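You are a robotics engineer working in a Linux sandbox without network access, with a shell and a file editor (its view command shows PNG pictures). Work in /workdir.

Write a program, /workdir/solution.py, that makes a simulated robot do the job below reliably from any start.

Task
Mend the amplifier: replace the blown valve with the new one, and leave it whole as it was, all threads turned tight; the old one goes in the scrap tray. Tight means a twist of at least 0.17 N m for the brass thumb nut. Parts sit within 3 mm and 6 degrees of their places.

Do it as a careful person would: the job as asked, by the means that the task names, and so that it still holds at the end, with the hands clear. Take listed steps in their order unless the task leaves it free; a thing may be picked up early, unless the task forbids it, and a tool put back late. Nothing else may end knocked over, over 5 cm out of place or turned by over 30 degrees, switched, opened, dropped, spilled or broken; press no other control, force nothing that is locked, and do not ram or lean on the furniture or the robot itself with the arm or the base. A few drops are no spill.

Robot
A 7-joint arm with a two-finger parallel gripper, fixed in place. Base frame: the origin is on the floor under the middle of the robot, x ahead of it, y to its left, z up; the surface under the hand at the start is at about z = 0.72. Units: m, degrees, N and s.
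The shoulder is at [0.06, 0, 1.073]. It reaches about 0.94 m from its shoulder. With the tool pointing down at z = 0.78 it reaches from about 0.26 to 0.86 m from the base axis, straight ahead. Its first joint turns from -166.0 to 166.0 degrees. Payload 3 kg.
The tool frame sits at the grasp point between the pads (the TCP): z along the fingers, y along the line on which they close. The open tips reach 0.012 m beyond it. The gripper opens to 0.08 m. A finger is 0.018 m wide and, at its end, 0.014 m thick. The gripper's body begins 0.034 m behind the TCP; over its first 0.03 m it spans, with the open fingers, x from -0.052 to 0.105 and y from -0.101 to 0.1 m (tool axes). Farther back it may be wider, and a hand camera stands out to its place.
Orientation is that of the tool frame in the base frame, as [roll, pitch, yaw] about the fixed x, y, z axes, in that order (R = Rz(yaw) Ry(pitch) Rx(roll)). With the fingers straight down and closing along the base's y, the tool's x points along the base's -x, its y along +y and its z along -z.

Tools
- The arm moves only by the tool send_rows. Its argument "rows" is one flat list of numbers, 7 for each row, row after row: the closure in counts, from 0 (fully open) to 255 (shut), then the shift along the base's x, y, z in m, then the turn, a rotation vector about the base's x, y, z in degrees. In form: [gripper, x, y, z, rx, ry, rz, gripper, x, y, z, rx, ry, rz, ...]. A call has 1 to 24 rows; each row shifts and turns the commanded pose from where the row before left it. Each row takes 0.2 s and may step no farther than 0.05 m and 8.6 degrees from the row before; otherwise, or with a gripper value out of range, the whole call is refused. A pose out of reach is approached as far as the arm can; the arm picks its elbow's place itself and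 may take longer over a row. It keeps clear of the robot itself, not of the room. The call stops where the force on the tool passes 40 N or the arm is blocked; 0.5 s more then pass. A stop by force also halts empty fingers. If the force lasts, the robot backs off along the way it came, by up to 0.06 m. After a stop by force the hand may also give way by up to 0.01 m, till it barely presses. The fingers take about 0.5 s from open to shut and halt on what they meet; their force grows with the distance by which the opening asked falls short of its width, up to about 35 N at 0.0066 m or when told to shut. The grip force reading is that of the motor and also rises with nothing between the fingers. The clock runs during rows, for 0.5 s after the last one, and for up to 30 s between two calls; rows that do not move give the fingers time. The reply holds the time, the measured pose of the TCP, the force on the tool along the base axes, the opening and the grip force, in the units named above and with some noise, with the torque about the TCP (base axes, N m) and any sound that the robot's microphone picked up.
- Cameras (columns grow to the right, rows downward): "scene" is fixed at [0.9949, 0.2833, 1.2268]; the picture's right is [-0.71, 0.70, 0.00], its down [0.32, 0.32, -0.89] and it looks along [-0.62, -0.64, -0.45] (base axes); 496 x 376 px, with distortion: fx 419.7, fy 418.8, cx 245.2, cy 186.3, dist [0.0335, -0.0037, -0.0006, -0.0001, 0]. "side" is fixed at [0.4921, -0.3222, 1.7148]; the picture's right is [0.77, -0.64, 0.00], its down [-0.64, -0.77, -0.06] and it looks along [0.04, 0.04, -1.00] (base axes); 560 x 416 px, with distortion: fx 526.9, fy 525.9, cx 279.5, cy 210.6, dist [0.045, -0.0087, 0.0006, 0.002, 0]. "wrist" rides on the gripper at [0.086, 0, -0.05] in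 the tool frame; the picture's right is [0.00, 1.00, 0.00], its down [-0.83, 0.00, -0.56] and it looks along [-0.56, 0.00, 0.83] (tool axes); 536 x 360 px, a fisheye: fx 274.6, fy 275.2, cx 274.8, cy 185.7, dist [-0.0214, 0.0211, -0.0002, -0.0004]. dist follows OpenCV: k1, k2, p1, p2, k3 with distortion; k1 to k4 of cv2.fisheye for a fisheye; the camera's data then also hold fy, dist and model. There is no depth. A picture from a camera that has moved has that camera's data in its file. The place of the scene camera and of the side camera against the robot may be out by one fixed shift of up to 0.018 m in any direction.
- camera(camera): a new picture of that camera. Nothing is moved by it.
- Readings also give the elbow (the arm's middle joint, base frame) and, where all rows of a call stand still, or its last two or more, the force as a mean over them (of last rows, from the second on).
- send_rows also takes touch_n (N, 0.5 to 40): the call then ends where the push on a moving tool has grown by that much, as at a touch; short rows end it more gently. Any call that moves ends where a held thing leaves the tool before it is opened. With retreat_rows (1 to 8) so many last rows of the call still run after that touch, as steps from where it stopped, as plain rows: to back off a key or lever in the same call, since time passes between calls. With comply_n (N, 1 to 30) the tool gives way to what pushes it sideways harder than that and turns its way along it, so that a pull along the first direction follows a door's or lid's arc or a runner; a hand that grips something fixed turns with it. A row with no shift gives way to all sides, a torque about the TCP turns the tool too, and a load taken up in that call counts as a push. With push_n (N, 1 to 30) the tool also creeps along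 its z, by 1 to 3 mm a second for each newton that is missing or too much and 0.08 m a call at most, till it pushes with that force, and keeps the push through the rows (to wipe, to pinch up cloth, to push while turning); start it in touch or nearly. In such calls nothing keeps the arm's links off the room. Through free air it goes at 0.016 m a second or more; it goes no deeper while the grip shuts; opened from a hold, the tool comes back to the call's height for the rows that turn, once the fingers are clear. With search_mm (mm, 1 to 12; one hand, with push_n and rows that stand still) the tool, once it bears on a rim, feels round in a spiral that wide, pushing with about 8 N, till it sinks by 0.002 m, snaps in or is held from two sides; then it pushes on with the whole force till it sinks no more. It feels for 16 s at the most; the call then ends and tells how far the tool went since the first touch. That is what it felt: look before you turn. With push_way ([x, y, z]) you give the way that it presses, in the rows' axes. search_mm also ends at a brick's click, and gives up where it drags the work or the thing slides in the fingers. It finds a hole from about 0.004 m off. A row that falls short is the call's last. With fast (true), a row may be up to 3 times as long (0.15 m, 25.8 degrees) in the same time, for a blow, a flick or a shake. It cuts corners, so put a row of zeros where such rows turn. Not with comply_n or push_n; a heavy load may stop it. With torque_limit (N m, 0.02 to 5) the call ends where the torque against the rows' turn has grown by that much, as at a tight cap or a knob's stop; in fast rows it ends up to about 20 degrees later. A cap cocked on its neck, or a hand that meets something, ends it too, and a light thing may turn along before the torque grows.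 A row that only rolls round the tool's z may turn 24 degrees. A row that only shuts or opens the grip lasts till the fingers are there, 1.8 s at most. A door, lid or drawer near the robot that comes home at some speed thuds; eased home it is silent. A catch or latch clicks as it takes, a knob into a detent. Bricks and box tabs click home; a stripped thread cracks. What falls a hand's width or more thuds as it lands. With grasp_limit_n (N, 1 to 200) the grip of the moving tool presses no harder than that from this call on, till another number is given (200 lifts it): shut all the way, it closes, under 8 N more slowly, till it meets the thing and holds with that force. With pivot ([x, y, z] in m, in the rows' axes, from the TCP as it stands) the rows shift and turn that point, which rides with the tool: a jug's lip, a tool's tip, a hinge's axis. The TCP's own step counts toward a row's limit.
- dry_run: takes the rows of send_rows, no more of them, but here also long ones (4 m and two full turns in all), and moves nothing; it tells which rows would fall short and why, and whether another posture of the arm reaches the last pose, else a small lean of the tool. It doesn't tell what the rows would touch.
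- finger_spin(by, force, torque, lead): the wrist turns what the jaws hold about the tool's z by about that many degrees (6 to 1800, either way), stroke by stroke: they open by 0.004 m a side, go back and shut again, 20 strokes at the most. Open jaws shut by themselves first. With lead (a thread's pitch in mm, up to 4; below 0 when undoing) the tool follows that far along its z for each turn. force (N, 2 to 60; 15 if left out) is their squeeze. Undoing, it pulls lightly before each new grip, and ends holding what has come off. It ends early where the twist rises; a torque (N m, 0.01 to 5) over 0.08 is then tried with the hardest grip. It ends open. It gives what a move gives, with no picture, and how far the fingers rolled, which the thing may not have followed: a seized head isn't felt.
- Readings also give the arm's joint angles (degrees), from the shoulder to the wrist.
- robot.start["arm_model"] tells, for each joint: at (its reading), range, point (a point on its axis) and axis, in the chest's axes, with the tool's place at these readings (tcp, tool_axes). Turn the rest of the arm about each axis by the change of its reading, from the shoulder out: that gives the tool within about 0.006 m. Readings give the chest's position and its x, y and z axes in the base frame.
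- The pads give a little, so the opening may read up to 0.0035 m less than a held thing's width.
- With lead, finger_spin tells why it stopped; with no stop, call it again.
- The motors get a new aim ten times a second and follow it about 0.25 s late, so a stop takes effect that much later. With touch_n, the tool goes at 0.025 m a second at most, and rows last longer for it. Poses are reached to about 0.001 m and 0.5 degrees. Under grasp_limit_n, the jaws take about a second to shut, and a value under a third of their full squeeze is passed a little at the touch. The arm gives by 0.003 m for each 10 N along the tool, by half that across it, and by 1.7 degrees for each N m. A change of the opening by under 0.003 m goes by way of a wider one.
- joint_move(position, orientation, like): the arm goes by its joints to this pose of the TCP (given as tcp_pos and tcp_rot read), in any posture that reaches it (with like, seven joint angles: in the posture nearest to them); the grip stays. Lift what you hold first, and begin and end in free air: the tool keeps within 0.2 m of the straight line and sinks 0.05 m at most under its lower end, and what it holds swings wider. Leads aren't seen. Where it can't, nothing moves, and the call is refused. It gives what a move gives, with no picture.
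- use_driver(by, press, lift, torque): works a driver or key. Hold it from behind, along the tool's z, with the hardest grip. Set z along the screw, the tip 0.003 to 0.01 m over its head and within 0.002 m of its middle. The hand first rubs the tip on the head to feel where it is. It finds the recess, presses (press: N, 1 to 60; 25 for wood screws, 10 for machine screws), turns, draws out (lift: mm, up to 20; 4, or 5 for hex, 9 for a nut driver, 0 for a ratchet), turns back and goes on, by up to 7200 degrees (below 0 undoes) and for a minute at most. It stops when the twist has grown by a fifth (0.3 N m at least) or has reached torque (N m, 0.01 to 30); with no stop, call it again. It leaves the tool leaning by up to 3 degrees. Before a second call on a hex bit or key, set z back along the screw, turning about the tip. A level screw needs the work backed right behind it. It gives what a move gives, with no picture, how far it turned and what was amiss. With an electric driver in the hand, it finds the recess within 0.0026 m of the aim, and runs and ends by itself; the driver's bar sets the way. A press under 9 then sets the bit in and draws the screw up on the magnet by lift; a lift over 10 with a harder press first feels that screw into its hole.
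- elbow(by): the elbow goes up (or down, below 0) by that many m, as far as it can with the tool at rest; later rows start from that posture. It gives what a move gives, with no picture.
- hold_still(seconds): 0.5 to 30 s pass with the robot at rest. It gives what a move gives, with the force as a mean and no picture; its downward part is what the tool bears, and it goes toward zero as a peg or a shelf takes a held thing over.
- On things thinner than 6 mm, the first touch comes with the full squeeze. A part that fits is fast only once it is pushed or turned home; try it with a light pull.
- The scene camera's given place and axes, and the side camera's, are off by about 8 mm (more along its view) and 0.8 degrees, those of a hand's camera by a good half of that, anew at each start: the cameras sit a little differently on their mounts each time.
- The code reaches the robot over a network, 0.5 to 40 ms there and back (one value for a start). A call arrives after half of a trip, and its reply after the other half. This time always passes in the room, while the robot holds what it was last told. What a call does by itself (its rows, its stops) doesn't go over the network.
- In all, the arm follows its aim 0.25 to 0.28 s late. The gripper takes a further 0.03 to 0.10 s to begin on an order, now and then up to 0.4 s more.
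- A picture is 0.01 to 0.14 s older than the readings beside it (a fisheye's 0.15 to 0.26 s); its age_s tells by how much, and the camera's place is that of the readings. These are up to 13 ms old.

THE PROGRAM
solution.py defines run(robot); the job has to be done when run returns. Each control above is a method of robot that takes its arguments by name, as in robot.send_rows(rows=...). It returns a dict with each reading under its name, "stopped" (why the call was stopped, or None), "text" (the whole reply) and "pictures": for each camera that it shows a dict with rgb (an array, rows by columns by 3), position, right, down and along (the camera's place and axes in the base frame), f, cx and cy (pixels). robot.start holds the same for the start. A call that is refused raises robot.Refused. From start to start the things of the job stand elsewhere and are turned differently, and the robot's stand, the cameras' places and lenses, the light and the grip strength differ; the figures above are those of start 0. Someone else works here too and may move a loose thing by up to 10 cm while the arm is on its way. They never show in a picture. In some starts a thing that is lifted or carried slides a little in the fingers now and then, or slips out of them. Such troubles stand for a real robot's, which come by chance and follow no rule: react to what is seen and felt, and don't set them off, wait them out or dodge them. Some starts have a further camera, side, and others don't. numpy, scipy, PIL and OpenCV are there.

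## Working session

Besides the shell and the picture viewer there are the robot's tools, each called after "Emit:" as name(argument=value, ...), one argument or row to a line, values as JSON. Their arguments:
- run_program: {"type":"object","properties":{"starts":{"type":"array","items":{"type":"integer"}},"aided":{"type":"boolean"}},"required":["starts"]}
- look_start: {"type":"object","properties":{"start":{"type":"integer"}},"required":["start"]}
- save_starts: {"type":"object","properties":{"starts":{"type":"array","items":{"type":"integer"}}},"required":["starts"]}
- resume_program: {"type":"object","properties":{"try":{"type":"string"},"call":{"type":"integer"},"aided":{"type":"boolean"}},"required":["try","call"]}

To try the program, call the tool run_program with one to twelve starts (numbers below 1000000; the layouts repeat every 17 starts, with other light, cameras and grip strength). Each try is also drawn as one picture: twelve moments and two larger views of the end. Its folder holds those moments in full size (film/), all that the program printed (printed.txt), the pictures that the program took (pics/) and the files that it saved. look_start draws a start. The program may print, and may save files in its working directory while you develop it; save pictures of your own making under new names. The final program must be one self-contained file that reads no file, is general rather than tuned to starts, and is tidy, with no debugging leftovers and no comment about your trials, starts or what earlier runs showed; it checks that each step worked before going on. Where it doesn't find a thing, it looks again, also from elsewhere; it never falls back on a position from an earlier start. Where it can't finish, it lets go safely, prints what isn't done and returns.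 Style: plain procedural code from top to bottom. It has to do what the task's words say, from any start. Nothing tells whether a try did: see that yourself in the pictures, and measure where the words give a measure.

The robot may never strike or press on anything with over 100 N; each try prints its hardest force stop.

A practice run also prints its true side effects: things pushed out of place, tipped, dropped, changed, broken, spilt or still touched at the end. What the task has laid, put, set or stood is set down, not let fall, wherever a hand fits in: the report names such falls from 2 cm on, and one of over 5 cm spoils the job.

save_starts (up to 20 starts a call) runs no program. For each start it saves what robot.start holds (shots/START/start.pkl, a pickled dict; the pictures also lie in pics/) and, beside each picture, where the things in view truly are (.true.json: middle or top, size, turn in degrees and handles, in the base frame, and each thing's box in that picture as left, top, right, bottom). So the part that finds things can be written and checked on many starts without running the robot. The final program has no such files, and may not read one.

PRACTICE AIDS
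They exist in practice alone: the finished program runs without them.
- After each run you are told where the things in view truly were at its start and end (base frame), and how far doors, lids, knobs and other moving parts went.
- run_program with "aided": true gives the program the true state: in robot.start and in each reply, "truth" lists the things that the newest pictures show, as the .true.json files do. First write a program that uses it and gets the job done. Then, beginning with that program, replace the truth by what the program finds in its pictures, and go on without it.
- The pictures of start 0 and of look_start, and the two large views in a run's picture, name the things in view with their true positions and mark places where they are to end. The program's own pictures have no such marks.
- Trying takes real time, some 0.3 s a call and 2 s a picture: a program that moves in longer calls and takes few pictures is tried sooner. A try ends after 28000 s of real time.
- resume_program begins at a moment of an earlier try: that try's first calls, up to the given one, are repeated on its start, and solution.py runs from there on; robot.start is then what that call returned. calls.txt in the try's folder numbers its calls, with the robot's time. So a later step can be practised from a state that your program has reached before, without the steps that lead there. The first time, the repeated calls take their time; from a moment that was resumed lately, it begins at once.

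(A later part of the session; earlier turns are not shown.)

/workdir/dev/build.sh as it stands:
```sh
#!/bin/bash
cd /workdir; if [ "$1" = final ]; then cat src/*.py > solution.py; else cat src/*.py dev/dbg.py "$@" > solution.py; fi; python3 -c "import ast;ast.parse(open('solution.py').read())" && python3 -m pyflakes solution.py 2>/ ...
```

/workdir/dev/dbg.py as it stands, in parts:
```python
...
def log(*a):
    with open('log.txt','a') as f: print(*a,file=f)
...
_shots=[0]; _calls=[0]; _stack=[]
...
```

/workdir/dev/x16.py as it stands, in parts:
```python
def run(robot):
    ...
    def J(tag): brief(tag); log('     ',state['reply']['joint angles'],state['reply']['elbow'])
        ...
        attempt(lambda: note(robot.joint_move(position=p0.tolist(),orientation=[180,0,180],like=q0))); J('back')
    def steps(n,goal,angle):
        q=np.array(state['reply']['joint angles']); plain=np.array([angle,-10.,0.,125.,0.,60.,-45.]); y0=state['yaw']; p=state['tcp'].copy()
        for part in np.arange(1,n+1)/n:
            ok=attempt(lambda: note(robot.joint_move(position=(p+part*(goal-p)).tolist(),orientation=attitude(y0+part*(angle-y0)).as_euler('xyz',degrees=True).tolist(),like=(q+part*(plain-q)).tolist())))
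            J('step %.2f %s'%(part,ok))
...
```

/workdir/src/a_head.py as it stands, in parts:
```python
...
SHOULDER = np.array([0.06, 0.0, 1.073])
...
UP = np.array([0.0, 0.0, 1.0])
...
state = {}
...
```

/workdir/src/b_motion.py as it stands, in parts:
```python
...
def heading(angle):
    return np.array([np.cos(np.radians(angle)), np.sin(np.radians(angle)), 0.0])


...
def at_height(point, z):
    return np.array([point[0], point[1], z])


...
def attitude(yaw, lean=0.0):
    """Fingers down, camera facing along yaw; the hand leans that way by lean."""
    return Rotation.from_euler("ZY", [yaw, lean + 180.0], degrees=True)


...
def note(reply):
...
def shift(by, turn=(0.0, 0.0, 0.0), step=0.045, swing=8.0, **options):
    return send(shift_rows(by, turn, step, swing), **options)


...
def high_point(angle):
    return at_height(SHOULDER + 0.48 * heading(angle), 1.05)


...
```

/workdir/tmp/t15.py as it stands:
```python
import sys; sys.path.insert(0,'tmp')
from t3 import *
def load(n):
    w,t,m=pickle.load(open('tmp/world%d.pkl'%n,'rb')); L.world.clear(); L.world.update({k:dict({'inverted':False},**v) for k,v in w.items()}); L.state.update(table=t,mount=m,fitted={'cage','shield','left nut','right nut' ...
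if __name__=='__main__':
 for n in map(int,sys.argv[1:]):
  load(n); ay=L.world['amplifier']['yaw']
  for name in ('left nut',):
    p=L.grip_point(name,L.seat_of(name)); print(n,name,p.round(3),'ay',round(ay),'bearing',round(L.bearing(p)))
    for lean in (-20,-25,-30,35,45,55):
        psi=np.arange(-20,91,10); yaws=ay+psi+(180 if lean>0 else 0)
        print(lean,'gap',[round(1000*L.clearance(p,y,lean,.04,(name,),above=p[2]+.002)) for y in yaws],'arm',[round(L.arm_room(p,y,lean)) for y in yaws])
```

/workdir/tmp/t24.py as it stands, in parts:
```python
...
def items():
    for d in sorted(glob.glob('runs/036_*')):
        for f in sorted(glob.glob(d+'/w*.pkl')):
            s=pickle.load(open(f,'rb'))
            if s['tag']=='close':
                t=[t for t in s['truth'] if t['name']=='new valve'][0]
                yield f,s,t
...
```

```bash
cd /workdir && python3 - <<'E'
s=open('dev/x16.py').read()
a=s.index("    def steps(")
s=s[:a]+'''    def J(tag): log(tag,state['tcp'].round(2),'y%.0f'%state['yaw'],state['reply']['joint angles'],np.round(state['reply']['elbow'],2),'BLOCKED'*('out of reach' in state['reply']['text']))
    def jm(p,yaw,like=None):
        try: note(robot.joint_move(position=list(map(float,p)),orientation=attitude(yaw).as_euler('xyz',degrees=True).tolist(),**({'like':like} if like else {}))); return True
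        except robot.Refused: return False
    def back():
        if not jm(p0,0.,q0): J('  NO WAY BACK')
    for ang,z,like in ((65,1.05,0),(30,1.05,0),(65,1.2,1),(65,1.2,0),(118,1.2,1),(90,1.05,1),(0,1.1,1)):
        if jm(at_height(high_point(ang),z),ang,[float(ang),-10.,0.,125.,0.,60.,-45.] if like else None): J('jm %s %s %s'%(ang,z,like)); back()
        else: log('refused',ang,z,like)
    for k in range(4): note(robot.elbow(by=.02)); J('elbow')
    back()
    shift(.15*UP); J('up'); shift(at_height(high_point(65.),1.2)-state['tcp']); J(' swing'); back()
    shift((0,0,0),(0,0,110)); J('yaw'); note(robot.elbow(by=.1)); J(' elbow'); shift(high_point(65.)-state['tcp']); J(' swing'); back()
    shift(-.12*UP); J('down'); note(robot.elbow(by=.1)); J(' elbow'); shift(at_height(high_point(65.),.95)-state['tcp']); J(' swing'); back()
'''
open('dev/x16.py','w').write(s)
E
dev/build.sh dev/x16.py
```

```text
(no output)
```

Emit:
run_program(
  starts=[116],
  aided=true,
)

```text
start 116: the program ran to its end; ended at 25 s after 23 calls; force stops 0; side effects: none; picture: runs/073_start116/film.png
truly, at the start (base frame, m): practice amplifier middle [0.299, 0.626, 0.775], turned 2.0 degrees; valve cage middle [0.3, 0.596, 0.812], turned 2.0 degrees; tall output valve middle [0.304, 0.596, 0.807], turned 2.0 degrees; tall output valve middle [0.344, 0.597, 0.807], turned 2.0 degrees; new valve middle [0.056, 0.732, 0.748], turned -70.0 degrees; valve shield middle [0.256, 0.595, 0.799], turned 2.0 degrees; brass thumb nut middle [0.194, 0.593, 0.777], turned 2.0 degrees; brass thumb nut middle [0.406, 0.599, 0.777], turned 2.0 degrees; blown valve middle [0.256, 0.595, 0.797], turned 2.0 degrees; scrap tray top [0.535, 0.616, 0.724], turned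 7.0 degrees
truly, at the end (base frame, m): practice amplifier middle [0.299, 0.626, 0.775], turned 2.0 degrees; valve cage middle [0.3, 0.596, 0.812], turned 2.0 degrees; tall output valve middle [0.304, 0.596, 0.807], turned 2.0 degrees; tall output valve middle [0.344, 0.597, 0.807], turned 2.0 degrees; new valve middle [0.056, 0.732, 0.748], turned -70.0 degrees; valve shield middle [0.256, 0.595, 0.799], turned 2.0 degrees; brass thumb nut middle [0.194, 0.593, 0.777], turned 2.0 degrees; brass thumb nut middle [0.406, 0.599, 0.777], turned 2.0 degrees; blown valve middle [0.256, 0.595, 0.797], turned 2.0 degrees; scrap tray top [0.535, 0.616, 0.724], turned 7.0 degrees
```

```bash
cd /workdir && d=$(ls -d runs/*_start116 | tail -1); echo $d; grep -v "   send" $d/log.txt | cut -c1-150; python3 - <<E
import cv2,glob
f=sorted(glob.glob('$d/film/*'));print(len(f),f[:3])
s=cv2.imread(glob.glob('shots/116/pics/000_side.png')[0]); cv2.imwrite('tmp/m.png',s)
E
```

```text
runs/073_start116
start t0 c0 [-0.1273  0.3537  1.0563] y0 l-0 F [0.9, -0.3, 0.2] Tz -0.01 w 0.0804 q3 56 q6 71 
refused 65 1.05 0
refused 30 1.05 0
refused 65 1.2 1
refused 65 1.2 0
refused 118 1.2 1
refused 90 1.05 1
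refused 0 1.1 1
elbow [-0.13  0.35  1.06] y0 [57.1, -44.1, 54.4, 144.1, 37.1, 69.9, 87.7] [-0.1  -0.12  1.33] 
elbow [-0.13  0.35  1.06] y0 [57.1, -44.1, 54.4, 144.1, 37.1, 69.9, 87.7] [-0.1  -0.12  1.33] 
elbow [-0.13  0.35  1.06] y0 [57.1, -44.1, 54.4, 144.1, 37.1, 69.9, 87.7] [-0.1  -0.12  1.33] 
elbow [-0.13  0.35  1.06] y0 [57.1, -44.1, 54.4, 144.1, 37.1, 69.9, 87.7] [-0.1  -0.12  1.33] 
up [-0.12  0.35  1.21] y-0 [54.9, -46.1, 43.5, 125.8, 29.7, 90.9, 88.8] [-0.09 -0.12  1.34] 
 swing [-0.07  0.36  1.21] y0 [19.4, -72.4, 47.4, 124.1, 49.0, 111.4, 60.3] [-0.23 -0.04  1.22] BLOCKED
yaw [-0.13  0.35  1.06] y110 [58.4, -42.8, 53.5, 144.3, 35.8, 69.0, -21.6] [-0.09 -0.12  1.34] 
 elbow [-0.13  0.35  1.06] y110 [58.4, -42.8, 53.5, 144.3, 35.9, 69.0, -21.3] [-0.09 -0.12  1.34] BLOCKED
 swing [-0.05  0.37  1.05] y110 [23.8, -79.1, 61.8, 142.6, 60.9, 97.7, -53.5] [-0.25 -0.05  1.17] BLOCKED
down [-0.13  0.35  0.94] y0 [44.1, -45.1, 76.9, 150.7, 54.7, 57.6, 78.5] [-0.15 -0.09  1.31] 
 elbow [-0.13  0.35  0.94] y0 [44.2, -45.1, 76.8, 150.8, 54.8, 57.5, 78.5] [-0.15 -0.09  1.31] BLOCKED
 swing [-0.05  0.37  0.94] y0 [27.5, -75.6, 78.4, 150.6, 73.0, 83.1, 56.4] [-0.25 -0.07  1.17] BLOCKED
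12 ['runs/073_start116/film/00_0s.png', 'runs/073_start116/film/01_0s.png', 'runs/073_start116/film/02_6s.png']
```

```bash
cd /workdir && python3 - <<'E'
import cv2,numpy as np,json
a=cv2.imread('shots/116/pics/000_side.png'); b=cv2.imread('runs/064_start116/w000.png'); b=cv2.resize(b,(int(b.shape[1]*a.shape[0]/b.shape[0]),a.shape[0]))
cv2.imwrite('tmp/m.png',np.hstack([a,cv2.convertScaleAbs(b,alpha=1.8)]))
for c in ('side','scene','wrist'):
    j=json.load(open('shots/116/pics/000_%s.json'%c)); print(c,{k:j[k] for k in ('position','right','down','along')})
import pickle
for n in (0,1,5,14,1935,1799,1714):
    s=pickle.load(open('shots/%d/start.pkl'%n,'rb')); print(n,{k:np.round(v['position'],2).tolist() for k,v in s['pictures'].items() if k!='wrist'})
E
```

```text
side {'position': [0.4758, 0.2991, 1.7256], 'right': [0.7534, 0.6575, 0.0], 'down': [0.6118, -0.7011, -0.3663], 'along': [-0.2409, 0.276, -0.9305]}
scene {'position': [0.5696, -0.2222, 1.1215], 'right': [0.8946, 0.4468, 0.0], 'down': [0.1044, -0.209, -0.9723], 'along': [-0.4344, 0.8699, -0.2336]}
wrist {'position': [-0.2144, 0.3535, 1.1067], 'right': [-0.0006, 1.0, 0.001], 'down': [0.8267, -0.0001, 0.5626], 'along': [0.5626, 0.0011, -0.8267]}
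0 {'scene': [0.99, 0.28, 1.23], 'side': [0.49, -0.32, 1.71]}
1 {'scene': [0.11, 1.31, 1.36], 'side': [0.43, 0.49, 1.74]}
5 {'scene': [-0.53, -0.2, 1.24], 'side': [0.1, -0.53, 1.76]}
14 {'scene': [0.58, -0.17, 1.1], 'side': [0.51, 0.6, 1.71]}
1935 {'scene': [0.7, -0.1, 1.24], 'side': [0.03, 0.67, 1.76]}
1799 {'scene': [-0.28, 1.1, 1.24], 'side': [0.27, 0.79, 1.73]}
1714 {'scene': [-0.23, 1.05, 1.22], 'side': [0.5, 0.76, 1.68]}
```

View /workdir/tmp/m.png

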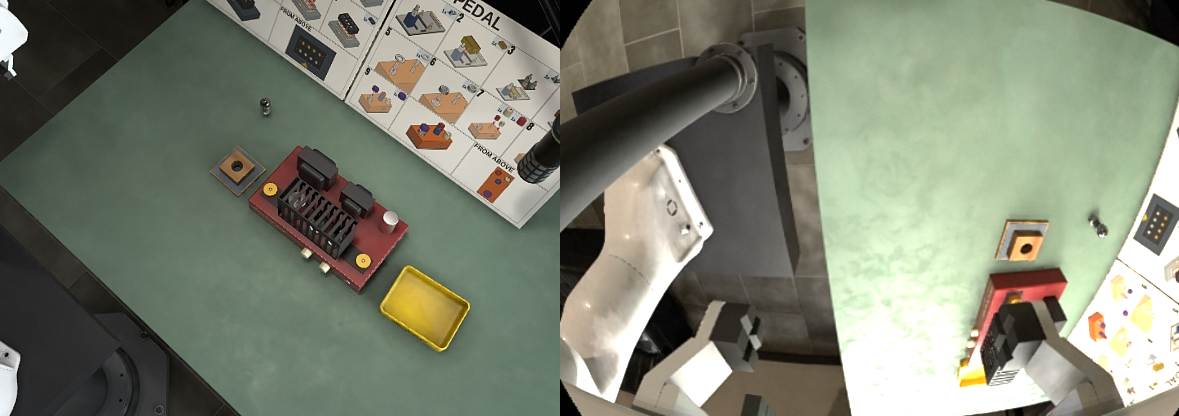

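```bash
cd /workdir && python3 - <<'E'
import cv2,numpy as np,json,pickle,glob
out=[]
for f in glob.glob('shots/*/start.pkl'):
    s=pickle.load(open(f,'rb')); c=s['pictures']['scene']; v=np.array([-.17,.18,1.25])-c['position']
    x,y,z=v@c['right'],v@c['down'],v@c['along']
    if z>0:
        u,w=c['cx']+c['f']*x/z,c['cy']+c['f']*y/z; h,wd=c['rgb'].shape[:2]
        m=min(u,wd-u,w,h-w); out.append((m,f,c['rgb']))
out.sort(key=lambda o:-o[0]); print([(round(o[0]),o[1]) for o in out[:4]])
cv2.imwrite('tmp/m.png',np.hstack([cv2.resize(o[2][:,:,::-1],(496,376)) for o in out[:2]]))
E
```

```text
[(13, 'shots/1756/start.pkl'), (-3, 'shots/12/start.pkl'), (-14, 'shots/1807/start.pkl'), (-15, 'shots/10/start.pkl')]
```

View /workdir/tmp/m.png

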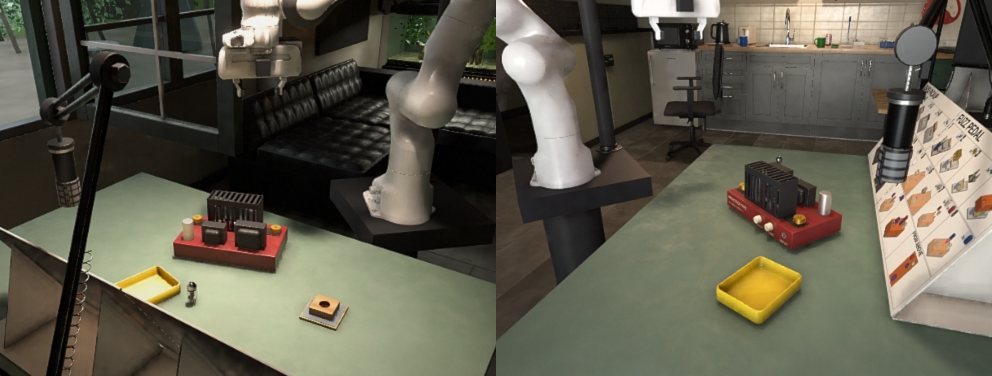

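```bash
cd /workdir && python3 - <<'E'
import numpy as np,pickle
from scipy.spatial.transform import Rotation as R
np.set_printoptions(precision=3,suppress=True)
s=pickle.load(open('shots/12/start.pkl','rb')); c=s['pictures']['scene']; h,w=c['rgb'].shape[:2]; P=np.array(c['position'])
def ray(u,v): u*=w/496; v*=h/376; return np.array(c['along'])+(u-c['cx'])/c['f']*np.array(c['right'])+(v-c['cy'])/c['f']*np.array(c['down'])
d=ray(112,152); foot=P+d*(.74-P[2])/d[2]; print('foot',foot); d=ray(89,0); t=np.hypot(*(foot-P)[:2])/np.hypot(*d[:2]); print('top seen',P+d*t)
m=pickle.load(open('shots/116/start.pkl','rb'))['arm_model']
def fk(q):
    pts=np.array(m['point']); ax=np.array(m['axis'])
    for i in range(7):
        r=R.from_rotvec(ax[i]/np.linalg.norm(ax[i])*np.radians(q[i]-m['at'][i])); pts[i+1:]=pts[i]+r.apply(pts[i+1:]-pts[i]) if i<6 else pts[i+1:]; ax[i+1:]=r.apply(ax[i+1:]) if i<6 else ax[i+1:]
    return pts+(0,0,1.073)
for n,q in dict(start=[55.0,-46.2,55.8,143.8,39.0,71.3,86.1],out=[16.1,-57.1,80.3,114.9,56.0,84.5,80.1],swung=[-0.6,-89.4,64.9,126.9,73.9,109.5,49.7],stuck=[24.6,-78.2,61.5,142.7,60.1,96.9,56.9],upsw=[19.4,-72.4,47.4,124.1,49.0,111.4,60.3],dnsw=[27.5,-75.6,78.4,150.6,73.0,83.1,56.4]).items():
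    p=fk(q); print(n,p[2],p[3],p[4],p[6])
E
```

```text
foot [-0.211  0.176  0.74 ]
top seen [-0.212  0.172  1.244]
start [-0.071 -0.187  1.292] [-0.108 -0.121  1.325] [-0.134  0.266  1.263] [-0.127  0.354  1.157]
out [-0.195 -0.074  1.245] [-0.21   0.007  1.256] [-0.211  0.399  1.263] [-0.196  0.486  1.156]
swung [-0.256  0.003  1.076] [-0.255  0.078  1.111] [-0.085  0.399  1.261] [-0.028  0.466  1.154]
stuck [-0.221 -0.129  1.138] [-0.244 -0.06   1.176] [-0.099  0.295  1.263] [-0.051  0.369  1.156]
upsw [-0.224 -0.1    1.169] [-0.228 -0.037  1.222] [-0.115  0.287  1.412] [-0.071  0.364  1.305]
dnsw [-0.211 -0.141  1.152] [-0.245 -0.068  1.168] [-0.099  0.296  1.145] [-0.05   0.369  1.038]
```

```bash
cd /workdir && python3 - <<'E'
s=open('dev/x16.py').read()
a=s.index("    for ang,z,like in")
s=s[:a]+'''    def P(ang,r,z): return at_height(SHOULDER+r*heading(ang),z)
    def go(tag,p,step=.045):
        ok=shift(p-state['tcp'],step=step); J(tag); return ok
    def reset():
        if jm(p0,0.,q0): return
        J('  no direct way back'); shift(p0-state['tcp']); shift((0,0,0),(0,0,-state['yaw'])); back()
    for c in ('scene','side'): pass
    shift((0,0,0),(0,0,270)); J('yaw270')
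    for l in (-25,-25,-15):
        shift((0,0,0),l*heading(0)); J('lean'); cv2.imwrite('p%d.png'%_shots[0],robot.camera(camera='wrist')['pictures']['wrist']['rgb'][:,:,::-1]); _shots[0]+=1
    shift((0,0,0),65*heading(0)); shift((0,0,0),(0,0,-270)); back()
    go('in',P(118,.30,1.05)); go(' swing',P(90,.30,1.05)) and go(' swing',P(60,.33,1.05)); reset()
    go('ccw',P(135,.40,1.05)); note(robot.elbow(by=.1)); J(' elbow'); reset()
    go('high',P(118,.36,1.4)); note(robot.elbow(by=.1)); J(' elbow'); go(' swing',P(60,.36,1.4)); reset()
    for k in range(1,5): go('slow',P(118-3*k,.40,1.056),.005)
    reset()
'''
open('dev/x16.py','w').write(s)
E
dev/build.sh dev/x16.py
```

```text
(no output)
```

Emit:
run_program(
  starts=[116],
  aided=true,
)

```text
start 116: the program ran to its end; ended at 46 s after 27 calls; force stops 0; side effects: none; picture: runs/074_start116/film.png
truly, at the start (base frame, m): practice amplifier middle [0.299, 0.626, 0.775], turned 2.0 degrees; valve cage middle [0.3, 0.596, 0.812], turned 2.0 degrees; tall output valve middle [0.304, 0.596, 0.807], turned 2.0 degrees; tall output valve middle [0.344, 0.597, 0.807], turned 2.0 degrees; new valve middle [0.056, 0.732, 0.748], turned -70.0 degrees; valve shield middle [0.256, 0.595, 0.799], turned 2.0 degrees; brass thumb nut middle [0.194, 0.593, 0.777], turned 2.0 degrees; brass thumb nut middle [0.406, 0.599, 0.777], turned 2.0 degrees; blown valve middle [0.256, 0.595, 0.797], turned 2.0 degrees; scrap tray top [0.535, 0.616, 0.724], turned 7.0 degrees
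truly, at the end (base frame, m): practice amplifier middle [0.299, 0.626, 0.775], turned 2.0 degrees; valve cage middle [0.3, 0.596, 0.812], turned 2.0 degrees; tall output valve middle [0.304, 0.596, 0.807], turned 2.0 degrees; tall output valve middle [0.344, 0.597, 0.807], turned 2.0 degrees; new valve middle [0.056, 0.732, 0.748], turned -70.0 degrees; valve shield middle [0.256, 0.595, 0.799], turned 2.0 degrees; brass thumb nut middle [0.194, 0.593, 0.777], turned 2.0 degrees; brass thumb nut middle [0.406, 0.599, 0.777], turned 2.0 degrees; blown valve middle [0.256, 0.595, 0.797], turned 2.0 degrees; scrap tray top [0.535, 0.616, 0.724], turned 7.0 degrees
```

```bash
cd /workdir && d=$(ls -d runs/*_start116 | tail -1); echo $d; grep -v "   send" $d/log.txt | cut -c1-150; python3 - <<E
import cv2,glob,numpy as np
cv2.imwrite('tmp/m.png',np.hstack([cv2.convertScaleAbs(cv2.imread(f),alpha=1.5) for f in sorted(glob.glob('$d/p[0-9].png'))]))
E
```

```text
runs/074_start116
start t0 c0 [-0.1273  0.3537  1.0563] y0 l-0 F [0.9, -0.3, 0.2] Tz -0.01 w 0.0804 q3 56 q6 71 
yaw270 [-0.13  0.35  1.06] y270 [58.8, -42.6, 53.2, 144.3, 35.5, 68.8, -181.3] [-0.09 -0.12  1.34] 
lean [-0.13  0.35  1.06] y270 [17.9, -68.7, 69.7, 124.2, 51.1, 116.5, -203.9] [-0.23 -0.02  1.22] 
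lean [-0.13  0.35  1.06] y270 [2.1, -63.2, 82.4, 109.0, 42.3, 134.5, -206.3] [-0.22  0.07  1.23] 
lean [-0.13  0.35  1.06] y270 [1.3, -62.8, 83.1, 108.4, 41.8, 135.2, -206.3] [-0.22  0.08  1.23] BLOCKED
in [-0.12  0.33  1.06] y-0 [57.4, -50.6, 53.4, 147.4, 40.3, 73.3, 84.4] [-0.11 -0.14  1.31] BLOCKED
 swing [-0.02  0.32  1.05] y0 [28.3, -84.3, 56.6, 152.1, 57.6, 99.9, 51.7] [-0.25 -0.08  1.15] BLOCKED
ccw [-0.15  0.34  1.05] y-0 [58.6, -48.3, 56.4, 144.5, 40.6, 72.3, 89.3] [-0.11 -0.14  1.32] BLOCKED
 elbow [-0.15  0.34  1.05] y-0 [58.5, -48.2, 56.3, 144.4, 40.5, 72.3, 89.2] [-0.1  -0.14  1.32] BLOCKED
high [-0.12  0.34  1.22] y-0 [56.1, -48.5, 40.9, 125.9, 29.4, 93.7, 88.4] [-0.09 -0.13  1.33] BLOCKED
 elbow [-0.12  0.34  1.22] y-0 [56.0, -48.3, 40.9, 125.8, 29.3, 93.8, 88.4] [-0.09 -0.13  1.33] BLOCKED
 swing [-0.06  0.33  1.25] y0 [20.2, -71.1, 40.9, 121.5, 43.8, 116.0, 58.6] [-0.22 -0.04  1.23] BLOCKED
slow [-0.11  0.36  1.06] y-0 [50.9, -47.5, 56.4, 143.6, 40.3, 72.3, 82.2] [-0.12 -0.11  1.32] 
slow [-0.09  0.37  1.06] y-0 [38.9, -58.8, 61.1, 142.5, 49.5, 80.7, 71.6] [-0.18 -0.1   1.27] 
slow [-0.07  0.38  1.06] y-0 [29.1, -69.6, 62.9, 141.2, 56.7, 89.7, 63.0] [-0.22 -0.07  1.22] 
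slow [-0.06  0.38  1.06] y-0 [19.0, -85.0, 62.1, 140.1, 65.1, 103.4, 54.8] [-0.26 -0.03  1.14] BLOCKED
```

View /workdir/tmp/m.png

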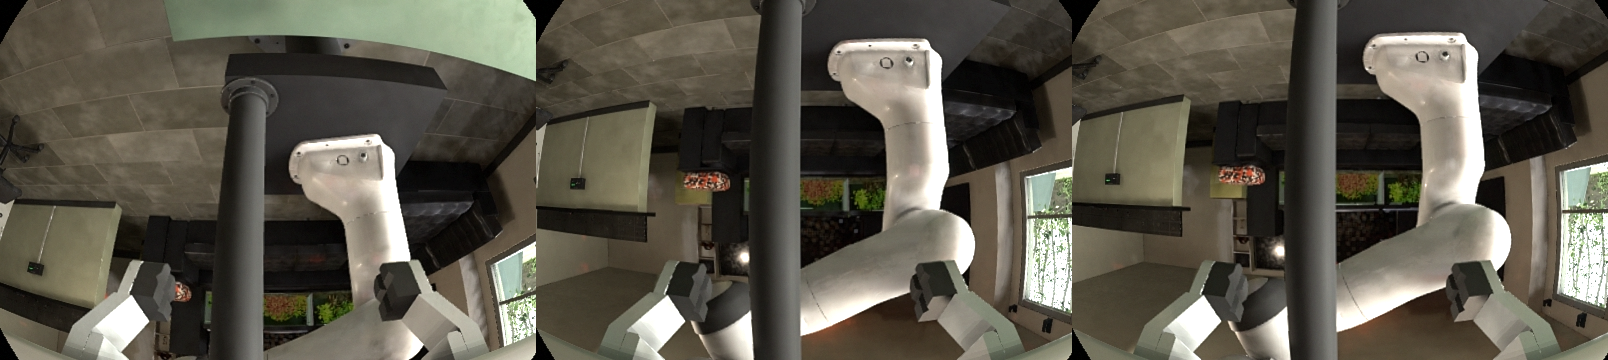

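```bash
cd /workdir; python3 tmp/mock.py 18 32 2>&1 | tail -4 | cut -c1-120; dev/build.sh final; cp -r src tmp/src_0820; wc -l solution.py; grep -n "open(\|pickle\|log(\|truth" solution.py | grep -v "np.log"
```

```text
The amplifier is mended.
18 t507 cpu 9 lef(-0.01,-0.13 r0.48) rig(0.04,-0.19 r0.51) cag(-0.27,0.14 r0.52) shi(0.10,-0.25 r0.55) blo(0.27,-0.07 r0
The amplifier is mended.
32 t559 cpu 8 lef(0.19,-0.11 r0.57) rig(0.17,-0.21 r0.49) cag(0.33,-0.09 r0.56) shi(0.11,-0.27 r0.46) blo(0.24,0.15 r0.8
1606 solution.py
```

Emit:
run_program(
  starts=[120,121,122,123,124,125,126,127,128,129,130,131],
)

```text
start 120: the program ran to its end; ended at 876 s after 576 calls; force stops 0; side effects: none; picture: runs/075_start120/film.png
truly, at the start (base frame, m): practice amplifier middle [0.491, 0.389, 0.775], turned 2.0 degrees; valve cage middle [0.492, 0.359, 0.812], turned 2.0 degrees; tall output valve middle [0.496, 0.359, 0.807], turned 2.0 degrees; tall output valve middle [0.536, 0.36, 0.807], turned 2.0 degrees; new valve middle [0.721, 0.44, 0.748], turned 66.0 degrees; valve shield middle [0.448, 0.357, 0.799], turned 2.0 degrees; brass thumb nut middle [0.387, 0.355, 0.777], turned 2.0 degrees; brass thumb nut middle [0.598, 0.362, 0.777], turned 2.0 degrees; blown valve middle [0.448, 0.357, 0.797], turned 2.0 degrees; scrap tray top [0.766, 0.297, 0.724], turned -30.0 degrees
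truly, at the end (base frame, m): practice amplifier middle [0.491, 0.387, 0.775], turned 2.0 degrees; valve cage middle [0.493, 0.358, 0.812], turned 2.0 degrees; tall output valve middle [0.496, 0.358, 0.807], turned 2.0 degrees; tall output valve middle [0.536, 0.359, 0.807], turned 2.0 degrees; new valve middle [0.449, 0.356, 0.797], turned 78.0 degrees; valve shield middle [0.448, 0.356, 0.799], turned 3.0 degrees; brass thumb nut middle [0.387, 0.354, 0.777], turned -42.0 degrees; brass thumb nut middle [0.598, 0.361, 0.777], turned 38.0 degrees; blown valve middle [0.767, 0.298, 0.752], turned 53.0 degrees; scrap tray top [0.766, 0.297, 0.724], turned -30.0 degrees; boom microphone middle [0.849, 0.467, 1.007], turned 135.0 degrees; scrap tray middle [0.766, 0.297, 0.734], turned -30.0 degrees
The amplifier is mended.

start 121: the program ran to its end; ended at 826 s after 549 calls; force stops 0; side effects: none; picture: runs/075_start121/film.png
truly, at the start (base frame, m): practice amplifier middle [0.643, 0.285, 0.775], turned -87.0 degrees; valve cage middle [0.614, 0.284, 0.812], turned -87.0 degrees; tall output valve middle [0.614, 0.28, 0.807], turned -87.0 degrees; tall output valve middle [0.616, 0.24, 0.807], turned -87.0 degrees; new valve middle [0.512, 0.535, 0.748], turned -131.0 degrees; valve shield middle [0.611, 0.328, 0.799], turned -87.0 degrees; brass thumb nut middle [0.607, 0.389, 0.777], turned -87.0 degrees; brass thumb nut middle [0.62, 0.178, 0.777], turned -87.0 degrees; scrap tray top [0.856, 0.124, 0.724], turned -31.0 degrees; spare valve holder middle [0.426, 0.438, 0.733], turned -16.0 degrees
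truly, at the end (base frame, m): practice amplifier middle [0.642, 0.285, 0.775], turned -86.0 degrees; valve cage middle [0.611, 0.283, 0.812], turned -86.0 degrees; tall output valve middle [0.612, 0.279, 0.807], turned -86.0 degrees; tall output valve middle [0.614, 0.239, 0.807], turned -86.0 degrees; new valve middle [0.609, 0.327, 0.797], turned 172.0 degrees; valve shield middle [0.609, 0.327, 0.799], turned -87.0 degrees; brass thumb nut middle [0.605, 0.389, 0.777], turned 86.0 degrees; brass thumb nut middle [0.618, 0.177, 0.777], turned 148.0 degrees; blown valve middle [0.836, 0.119, 0.752], turned 9.0 degrees; scrap tray top [0.856, 0.124, 0.724], turned -31.0 degrees; boom microphone middle [0.919, 0.325, 1.007], turned 135.0 degrees; spare valve holder middle [0.426, 0.438, 0.733], turned -16.0 degrees
Trouble: the amplifier is not where it was.
The amplifier is mended.

start 122: the program ran to its end; ended at 882 s after 584 calls; force stops 1, the hardest at 40 N; side effects: none; picture: runs/075_start122/film.png
truly, at the start (base frame, m): practice amplifier middle [0.578, 0.512, 0.775], turned -58.0 degrees; valve cage middle [0.552, 0.496, 0.812], turned -58.0 degrees; tall output valve middle [0.554, 0.493, 0.807], turned -58.0 degrees; tall output valve middle [0.575, 0.459, 0.807], turned -58.0 degrees; new valve middle [0.381, 0.616, 0.748], turned 160.0 degrees; valve shield middle [0.529, 0.534, 0.799], turned -58.0 degrees; brass thumb nut middle [0.497, 0.587, 0.777], turned -58.0 degrees; brass thumb nut middle [0.608, 0.406, 0.777], turned -58.0 degrees; blown valve middle [0.529, 0.534, 0.797], turned -58.0 degrees; scrap tray top [0.706, 0.271, 0.724], turned -51.0 degrees; scrap tray middle [0.706, 0.271, 0.734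], turned -51.0 degrees
truly, at the end (base frame, m): practice amplifier middle [0.577, 0.511, 0.775], turned -59.0 degrees; valve cage middle [0.55, 0.495, 0.812], turned -59.0 degrees; tall output valve middle [0.553, 0.492, 0.807], turned -59.0 degrees; tall output valve middle [0.574, 0.458, 0.807], turned -59.0 degrees; new valve middle [0.529, 0.533, 0.797], turned 131.0 degrees; valve shield middle [0.529, 0.533, 0.799], turned -58.0 degrees; brass thumb nut middle [0.496, 0.586, 0.777], turned -135.0 degrees; brass thumb nut middle [0.607, 0.405, 0.777], turned 7.0 degrees; blown valve middle [0.707, 0.272, 0.752], turned -7.0 degrees; scrap tray top [0.706, 0.271, 0.724], turned -51.0 degrees; boom microphone middle [0.778, 0.467, 1.007], turned 135.0 degrees; scrap tray middle [0.706, 0.271, 0.734], turned -51.0 degrees
Trouble: the fingers did not close on the right nut.
Trouble: the hand was stopped at the right nut.
The amplifier is mended.

start 123: the program ran to its end; ended at 828 s after 549 calls; force stops 0; side effects: none; picture: runs/075_start123/film.png
truly, at the start (base frame, m): practice amplifier middle [0.684, 0.334, 0.775], turned -86.0 degrees; valve cage middle [0.654, 0.332, 0.812], turned -86.0 degrees; tall output valve middle [0.654, 0.328, 0.807], turned -86.0 degrees; tall output valve middle [0.657, 0.288, 0.807], turned -86.0 degrees; new valve middle [0.486, 0.496, 0.756], turned -24.0 degrees; valve shield middle [0.651, 0.376, 0.799], turned -86.0 degrees; brass thumb nut middle [0.647, 0.438, 0.777], turned -86.0 degrees; brass thumb nut middle [0.661, 0.227, 0.777], turned -86.0 degrees; blown valve middle [0.651, 0.376, 0.797], turned -86.0 degrees; scrap tray top [0.851, 0.13, 0.724], turned -67.0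 degrees; spare valve holder middle [0.456, 0.524, 0.733], turned -68.0 degrees
truly, at the end (base frame, m): practice amplifier middle [0.682, 0.334, 0.775], turned -86.0 degrees; valve cage middle [0.653, 0.332, 0.812], turned -86.0 degrees; tall output valve middle [0.653, 0.328, 0.807], turned -86.0 degrees; tall output valve middle [0.655, 0.288, 0.807], turned -86.0 degrees; new valve middle [0.649, 0.376, 0.797], turned -49.0 degrees; valve shield middle [0.65, 0.376, 0.799], turned -86.0 degrees; brass thumb nut middle [0.645, 0.438, 0.777], turned 133.0 degrees; brass thumb nut middle [0.659, 0.226, 0.777], turned -155.0 degrees; blown valve middle [0.837, 0.124, 0.752], turned -18.0 degrees; scrap tray top [0.851, 0.13, 0.724], turned -67.0 degrees
The amplifier is mended.

start 124: the program ran to its end; ended at 831 s after 532 calls; force stops 0; side effects: none; picture: runs/075_start124/film.png
truly, at the start (base frame, m): practice amplifier middle [0.134, -0.497, 0.775], turned -115.0 degrees; valve cage middle [0.107, -0.484, 0.812], turned -115.0 degrees; tall output valve middle [0.105, -0.488, 0.807], turned -115.0 degrees; tall output valve middle [0.089, -0.524, 0.807], turned -115.0 degrees; new valve middle [0.339, -0.613, 0.748], turned -21.0 degrees; valve shield middle [0.126, -0.444, 0.799], turned -115.0 degrees; brass thumb nut middle [0.152, -0.388, 0.777], turned -115.0 degrees; brass thumb nut middle [0.062, -0.58, 0.777], turned -115.0 degrees; scrap tray top [0.293, -0.715, 0.724], turned -59.0 degrees
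truly, at the end (base frame, m): practice amplifier middle [0.134, -0.496, 0.775], turned -115.0 degrees; valve cage middle [0.107, -0.483, 0.812], turned -115.0 degrees; tall output valve middle [0.105, -0.487, 0.807], turned -115.0 degrees; tall output valve middle [0.088, -0.523, 0.807], turned -115.0 degrees; new valve middle [0.126, -0.444, 0.797], turned -167.0 degrees; valve shield middle [0.126, -0.444, 0.799], turned -116.0 degrees; brass thumb nut middle [0.152, -0.388, 0.777], turned 29.0 degrees; brass thumb nut middle [0.061, -0.579, 0.777], turned 11.0 degrees; blown valve middle [0.293, -0.716, 0.752], turned -72.0 degrees; scrap tray top [0.293, -0.715, 0.724], turned -59.0 degrees; boom microphone middle [0.255, -0.849, 1.007], turned 45.0 degrees
Trouble: the cage is not where it was.
The amplifier is mended.

start 125: the program ran to its end; ended at 832 s after 548 calls; force stops 0; side effects: none; picture: runs/075_start125/film.png
truly, at the start (base frame, m): practice amplifier middle [0.667, 0.267, 0.775], turned -46.0 degrees; valve cage middle [0.646, 0.246, 0.812], turned -46.0 degrees; tall output valve middle [0.649, 0.243, 0.807], turned -46.0 degrees; tall output valve middle [0.677, 0.215, 0.807], turned -46.0 degrees; new valve middle [0.535, 0.415, 0.748], turned 79.0 degrees; valve shield middle [0.615, 0.278, 0.799], turned -46.0 degrees; brass thumb nut middle [0.572, 0.322, 0.777], turned -46.0 degrees; brass thumb nut middle [0.72, 0.17, 0.777], turned -46.0 degrees; blown valve middle [0.615, 0.278, 0.797], turned -46.0 degrees; scrap tray top [0.871, 0.094, 0.724], turned -43.0 degrees
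truly, at the end (base frame, m): practice amplifier middle [0.666, 0.266, 0.775], turned -46.0 degrees; valve cage middle [0.646, 0.245, 0.812], turned -46.0 degrees; tall output valve middle [0.648, 0.242, 0.807], turned -46.0 degrees; tall output valve middle [0.675, 0.214, 0.807], turned -46.0 degrees; new valve middle [0.614, 0.277, 0.797], turned 34.0 degrees; valve shield middle [0.614, 0.277, 0.799], turned -46.0 degrees; brass thumb nut middle [0.571, 0.321, 0.777], turned 13.0 degrees; brass thumb nut middle [0.719, 0.169, 0.777], turned -153.0 degrees; blown valve middle [0.839, 0.103, 0.752], turned 8.0 degrees; scrap tray top [0.871, 0.094, 0.724], turned -43.0 degrees
The amplifier is mended.

start 126: the program ran to its end; ended at 976 s after 640 calls; force stops 0; side effects: none; picture: runs/075_start126/film.png
truly, at the start (base frame, m): practice amplifier middle [0.719, -0.107, 0.775], turned -106.0 degrees; valve cage middle [0.69, -0.099, 0.812], turned -106.0 degrees; tall output valve middle [0.689, -0.103, 0.807], turned -106.0 degrees; tall output valve middle [0.678, -0.142, 0.807], turned -106.0 degrees; new valve middle [0.581, 0.189, 0.731], turned -176.0 degrees; valve shield middle [0.702, -0.057, 0.799], turned -106.0 degrees; brass thumb nut middle [0.718, 0.003, 0.777], turned -106.0 degrees; brass thumb nut middle [0.661, -0.201, 0.777], turned -106.0 degrees; scrap tray top [0.663, -0.347, 0.724], turned -84.0 degrees
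truly, at the end (base frame, m): practice amplifier middle [0.717, -0.108, 0.775], turned -105.0 degrees; valve cage middle [0.688, -0.1, 0.812], turned -105.0 degrees; tall output valve middle [0.687, -0.104, 0.807], turned -105.0 degrees; tall output valve middle [0.676, -0.142, 0.807], turned -105.0 degrees; new valve middle [0.699, -0.057, 0.797], turned -31.0 degrees; valve shield middle [0.699, -0.057, 0.799], turned -105.0 degrees; brass thumb nut middle [0.716, 0.003, 0.777], turned 85.0 degrees; brass thumb nut middle [0.66, -0.202, 0.777], turned 79.0 degrees; blown valve middle [0.665, -0.346, 0.752], turned -60.0 degrees; scrap tray top [0.663, -0.347, 0.724], turned -84.0 degrees; boom microphone middle [0.83, -0.32, 1.007], turned 90.0 degrees; scrap tray middle [0.663, -0.347, 0.734], turned -84.0 degrees; spare valve holder middle [0.61, 0.107, 0.733], turned -87.0 degrees
Trouble: the fingers met something beside the new valve.
The amplifier is mended.

start 127: the program ran to its end; ended at 782 s after 494 calls; force stops 0; side effects: none; picture: runs/075_start127/film.png
truly, at the start (base frame, m): practice amplifier middle [0.663, -0.173, 0.775], turned -134.0 degrees; valve cage middle [0.641, -0.152, 0.812], turned -134.0 degrees; tall output valve middle [0.639, -0.155, 0.807], turned -134.0 degrees; tall output valve middle [0.611, -0.184, 0.807], turned -134.0 degrees; new valve middle [0.677, 0.071, 0.748], turned -116.0 degrees; valve shield middle [0.672, -0.121, 0.799], turned -134.0 degrees; brass thumb nut middle [0.715, -0.076, 0.777], turned -134.0 degrees; brass thumb nut middle [0.567, -0.228, 0.777], turned -134.0 degrees; blown valve middle [0.672, -0.121, 0.797], turned -134.0 degrees; scrap tray top [0.672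, -0.457, 0.724], turned 57.0 degrees; spare valve holder middle [0.6, 0.053, 0.733], turned -95.0 degrees
truly, at the end (base frame, m): practice amplifier middle [0.661, -0.172, 0.775], turned -134.0 degrees; valve cage middle [0.639, -0.152, 0.812], turned -135.0 degrees; tall output valve middle [0.637, -0.154, 0.807], turned -134.0 degrees; tall output valve middle [0.609, -0.183, 0.807], turned -134.0 degrees; new valve middle [0.671, -0.12, 0.797], turned 140.0 degrees; valve shield middle [0.671, -0.12, 0.799], turned -134.0 degrees; brass thumb nut middle [0.714, -0.075, 0.777], turned -113.0 degrees; brass thumb nut middle [0.566, -0.227, 0.777], turned 135.0 degrees; blown valve middle [0.673, -0.457, 0.752], turned -66.0 degrees; scrap tray top [0.672, -0.457, 0.724], turned 57.0 degrees; boom microphone middle [0.83, -0.42, 1.007], turned 90.0 degrees; spare valve holder middle [0.6, 0.053, 0.733], turned -95.0 degrees; scrap tray middle [0.672, -0.457, 0.734], turned 57.0 degrees
The amplifier is mended.

start 128: the program ran to its end; ended at 885 s after 581 calls; force stops 0; side effects: none; picture: runs/075_start128/film.png
truly, at the start (base frame, m): practice amplifier middle [0.618, -0.224, 0.775], turned -100.0 degrees; valve cage middle [0.589, -0.219, 0.812], turned -100.0 degrees; tall output valve middle [0.588, -0.223, 0.807], turned -100.0 degrees; tall output valve middle [0.581, -0.263, 0.807], turned -100.0 degrees; new valve middle [0.423, -0.04, 0.748], turned -165.0 degrees; valve shield middle [0.596, -0.176, 0.799], turned -100.0 degrees; brass thumb nut middle [0.607, -0.115, 0.777], turned -100.0 degrees; brass thumb nut middle [0.57, -0.324, 0.777], turned -100.0 degrees; blown valve middle [0.596, -0.176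, 0.797], turned -100.0 degrees; scrap tray top [0.574, -0.462, 0.724], turned -107.0 degrees; spare valve holder middle [0.598, 0.113, 0.733], turned -69.0 degrees
truly, at the end (base frame, m): practice amplifier middle [0.616, -0.225, 0.775], turned -100.0 degrees; valve cage middle [0.586, -0.219, 0.812], turned -100.0 degrees; tall output valve middle [0.586, -0.224, 0.807], turned -100.0 degrees; tall output valve middle [0.579, -0.263, 0.807], turned -100.0 degrees; new valve middle [0.594, -0.176, 0.797], turned 95.0 degrees; valve shield middle [0.594, -0.176, 0.799], turned -100.0 degrees; brass thumb nut middle [0.604, -0.115, 0.777], turned 140.0 degrees; brass thumb nut middle [0.568, -0.324, 0.777], turned 32.0 degrees; blown valve middle [0.574, -0.463, 0.752], turned -42.0 degrees; scrap tray top [0.574, -0.462, 0.724], turned -107.0 degrees; boom microphone middle [0.78, -0.37, 1.007], turned 90.0 degrees; scrap tray middle [0.574, -0.462, 0.734], turned -107.0 degrees
Trouble: the hand was stopped on its way.
The amplifier is mended.

start 129: the program ran to its end; ended at 818 s after 552 calls; force stops 0; side effects: none; picture: runs/075_start129/film.png
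truly, at the start (base frame, m): practice amplifier middle [0.545, 0.374, 0.775], turned -69.0 degrees; valve cage middle [0.517, 0.363, 0.812], turned -69.0 degrees; tall output valve middle [0.518, 0.359, 0.807], turned -69.0 degrees; tall output valve middle [0.533, 0.322, 0.807], turned -69.0 degrees; new valve middle [0.413, 0.668, 0.748], turned 167.0 degrees; valve shield middle [0.501, 0.404, 0.799], turned -69.0 degrees; brass thumb nut middle [0.478, 0.461, 0.777], turned -69.0 degrees; brass thumb nut middle [0.555, 0.264, 0.777], turned -69.0 degrees; blown valve middle [0.501, 0.404, 0.797], turned -69.0 degrees; scrap tray top [0.73, 0.215, 0.724], turned -34.0 degrees; boom microphone middle [0.849, 0.396, 1.007], turned 135.0 degrees
truly, at the end (base frame, m): practice amplifier middle [0.543, 0.372, 0.775], turned -69.0 degrees; valve cage middle [0.515, 0.36, 0.812], turned -69.0 degrees; tall output valve middle [0.516, 0.357, 0.807], turned -69.0 degrees; tall output valve middle [0.531, 0.32, 0.807], turned -69.0 degrees; new valve middle [0.499, 0.402, 0.797], turned 129.0 degrees; valve shield middle [0.499, 0.402, 0.799], turned -69.0 degrees; brass thumb nut middle [0.476, 0.46, 0.777], turned 60.0 degrees; brass thumb nut middle [0.553, 0.262, 0.777], turned 150.0 degrees; blown valve middle [0.731, 0.214, 0.752], turned -12.0 degrees; scrap tray top [0.73, 0.215, 0.724], turned -34.0 degrees; boom microphone middle [0.849, 0.396, 1.007], turned 135.0 degrees; scrap tray middle [0.73, 0.215, 0.734], turned -34.0 degrees
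The amplifier is mended.

start 130: the program ran to its end; ended at 982 s after 622 calls; force stops 0; side effects: none; picture: runs/075_start130/film.png
truly, at the start (base frame, m): practice amplifier middle [0.546, 0.374, 0.775], turned -105.0 degrees; valve cage middle [0.517, 0.382, 0.812], turned -105.0 degrees; tall output valve middle [0.516, 0.378, 0.807], turned -105.0 degrees; tall output valve middle [0.505, 0.339, 0.807], turned -105.0 degrees; new valve middle [0.375, 0.462, 0.748], turned -67.0 degrees; valve shield middle [0.528, 0.424, 0.799], turned -105.0 degrees; brass thumb nut middle [0.545, 0.484, 0.777], turned -105.0 degrees; brass thumb nut middle [0.489, 0.28, 0.777], turned -105.0 degrees; scrap tray top [0.823, 0.276, 0.724], turned -104.0 degrees; spare valve holder middle [0.467, 0.581, 0.733], turned -61.0 degrees
truly, at the end (base frame, m): practice amplifier middle [0.544, 0.374, 0.775], turned -105.0 degrees; valve cage middle [0.515, 0.382, 0.812], turned -105.0 degrees; tall output valve middle [0.514, 0.378, 0.807], turned -105.0 degrees; tall output valve middle [0.503, 0.339, 0.807], turned -105.0 degrees; new valve middle [0.527, 0.424, 0.797], turned 159.0 degrees; valve shield middle [0.527, 0.424, 0.799], turned -98.0 degrees; brass thumb nut middle [0.543, 0.484, 0.777], turned 137.0 degrees; brass thumb nut middle [0.487, 0.279, 0.777], turned 177.0 degrees; blown valve middle [0.806, 0.266, 0.752], turned 18.0 degrees; scrap tray top [0.823, 0.276, 0.724], turned -104.0 degrees
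Trouble: the shield caught on its way down.
Trouble: the cage did not come up with the hand.
The amplifier is mended.

start 131: the program ran to its end; ended at 810 s after 519 calls; force stops 0; side effects: none; picture: runs/075_start131/film.png
truly, at the start (base frame, m): practice amplifier middle [0.541, 0.412, 0.775], turned 3.0 degrees; valve cage middle [0.542, 0.382, 0.812], turned 3.0 degrees; tall output valve middle [0.546, 0.382, 0.807], turned 3.0 degrees; tall output valve middle [0.586, 0.384, 0.807], turned 3.0 degrees; new valve middle [0.279, 0.6, 0.748], turned 119.0 degrees; valve shield middle [0.498, 0.379, 0.799], turned 3.0 degrees; brass thumb nut middle [0.436, 0.376, 0.777], turned 3.0 degrees; brass thumb nut middle [0.648, 0.387, 0.777], turned 3.0 degrees; blown valve middle [0.498, 0.379, 0.797], turned 3.0 degrees; scrap tray top [0.75, 0.22, 0.724], turned -71.0 degrees
truly, at the end (base frame, m): practice amplifier middle [0.54, 0.41, 0.775], turned 3.0 degrees; valve cage middle [0.542, 0.38, 0.812], turned 2.0 degrees; tall output valve middle [0.545, 0.38, 0.807], turned 3.0 degrees; tall output valve middle [0.585, 0.382, 0.807], turned 3.0 degrees; new valve middle [0.498, 0.378, 0.797], turned 91.0 degrees; valve shield middle [0.497, 0.378, 0.799], turned 3.0 degrees; brass thumb nut middle [0.435, 0.375, 0.777], turned 167.0 degrees; brass thumb nut middle [0.647, 0.385, 0.777], turned 165.0 degrees; blown valve middle [0.751, 0.221, 0.752], turned 48.0 degrees; scrap tray top [0.75, 0.22, 0.724], turned -71.0 degrees; boom microphone middle [0.849, 0.396, 1.007], turned 135.0 degrees; scrap tray middle [0.75, 0.22, 0.734], turned -71.0 degrees; spare valve holder middle [0.35, 0.556, 0.733], turned -48.0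 degrees
The amplifier is mended.
```

```bash
cd /workdir && cp solution.py tmp/final_075.py; cat src/*.py | cmp - solution.py && echo same; ls runs/075_start130 runs/075_start130/film; ls runs/075_start130/pics | wc -l; for s in 121 122 124 126 128 130; do echo "-- $s"; cat runs/075_start$s/printed.txt; done; sed -n 1,3p runs/075_start130/calls.txt
```

```text
same
runs/075_start130:
calls.txt
film
film.png
pics
printed.txt
solution.py

runs/075_start130/film:
00_0s.png
01_36s.png
02_75s.png
03_120s.png
04_172s.png
05_249s.png
06_308s.png
07_434s.png
08_601s.png
09_743s.png
10_868s.png
11_982s.png
102
-- 121
Trouble: the amplifier is not where it was.
The amplifier is mended.
-- 122
Trouble: the fingers did not close on the right nut.
Trouble: the hand was stopped at the right nut.
The amplifier is mended.
-- 124
Trouble: the cage is not where it was.
The amplifier is mended.
-- 126
Trouble: the fingers met something beside the new valve.
The amplifier is mended.
-- 128
Trouble: the hand was stopped on its way.
The amplifier is mended.
-- 130
Trouble: the shield caught on its way down.
Trouble: the cage did not come up with the hand.
The amplifier is mended.
1 0.0 s camera
2 0.1 s dry_run
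3 3.1 s send_rows
```

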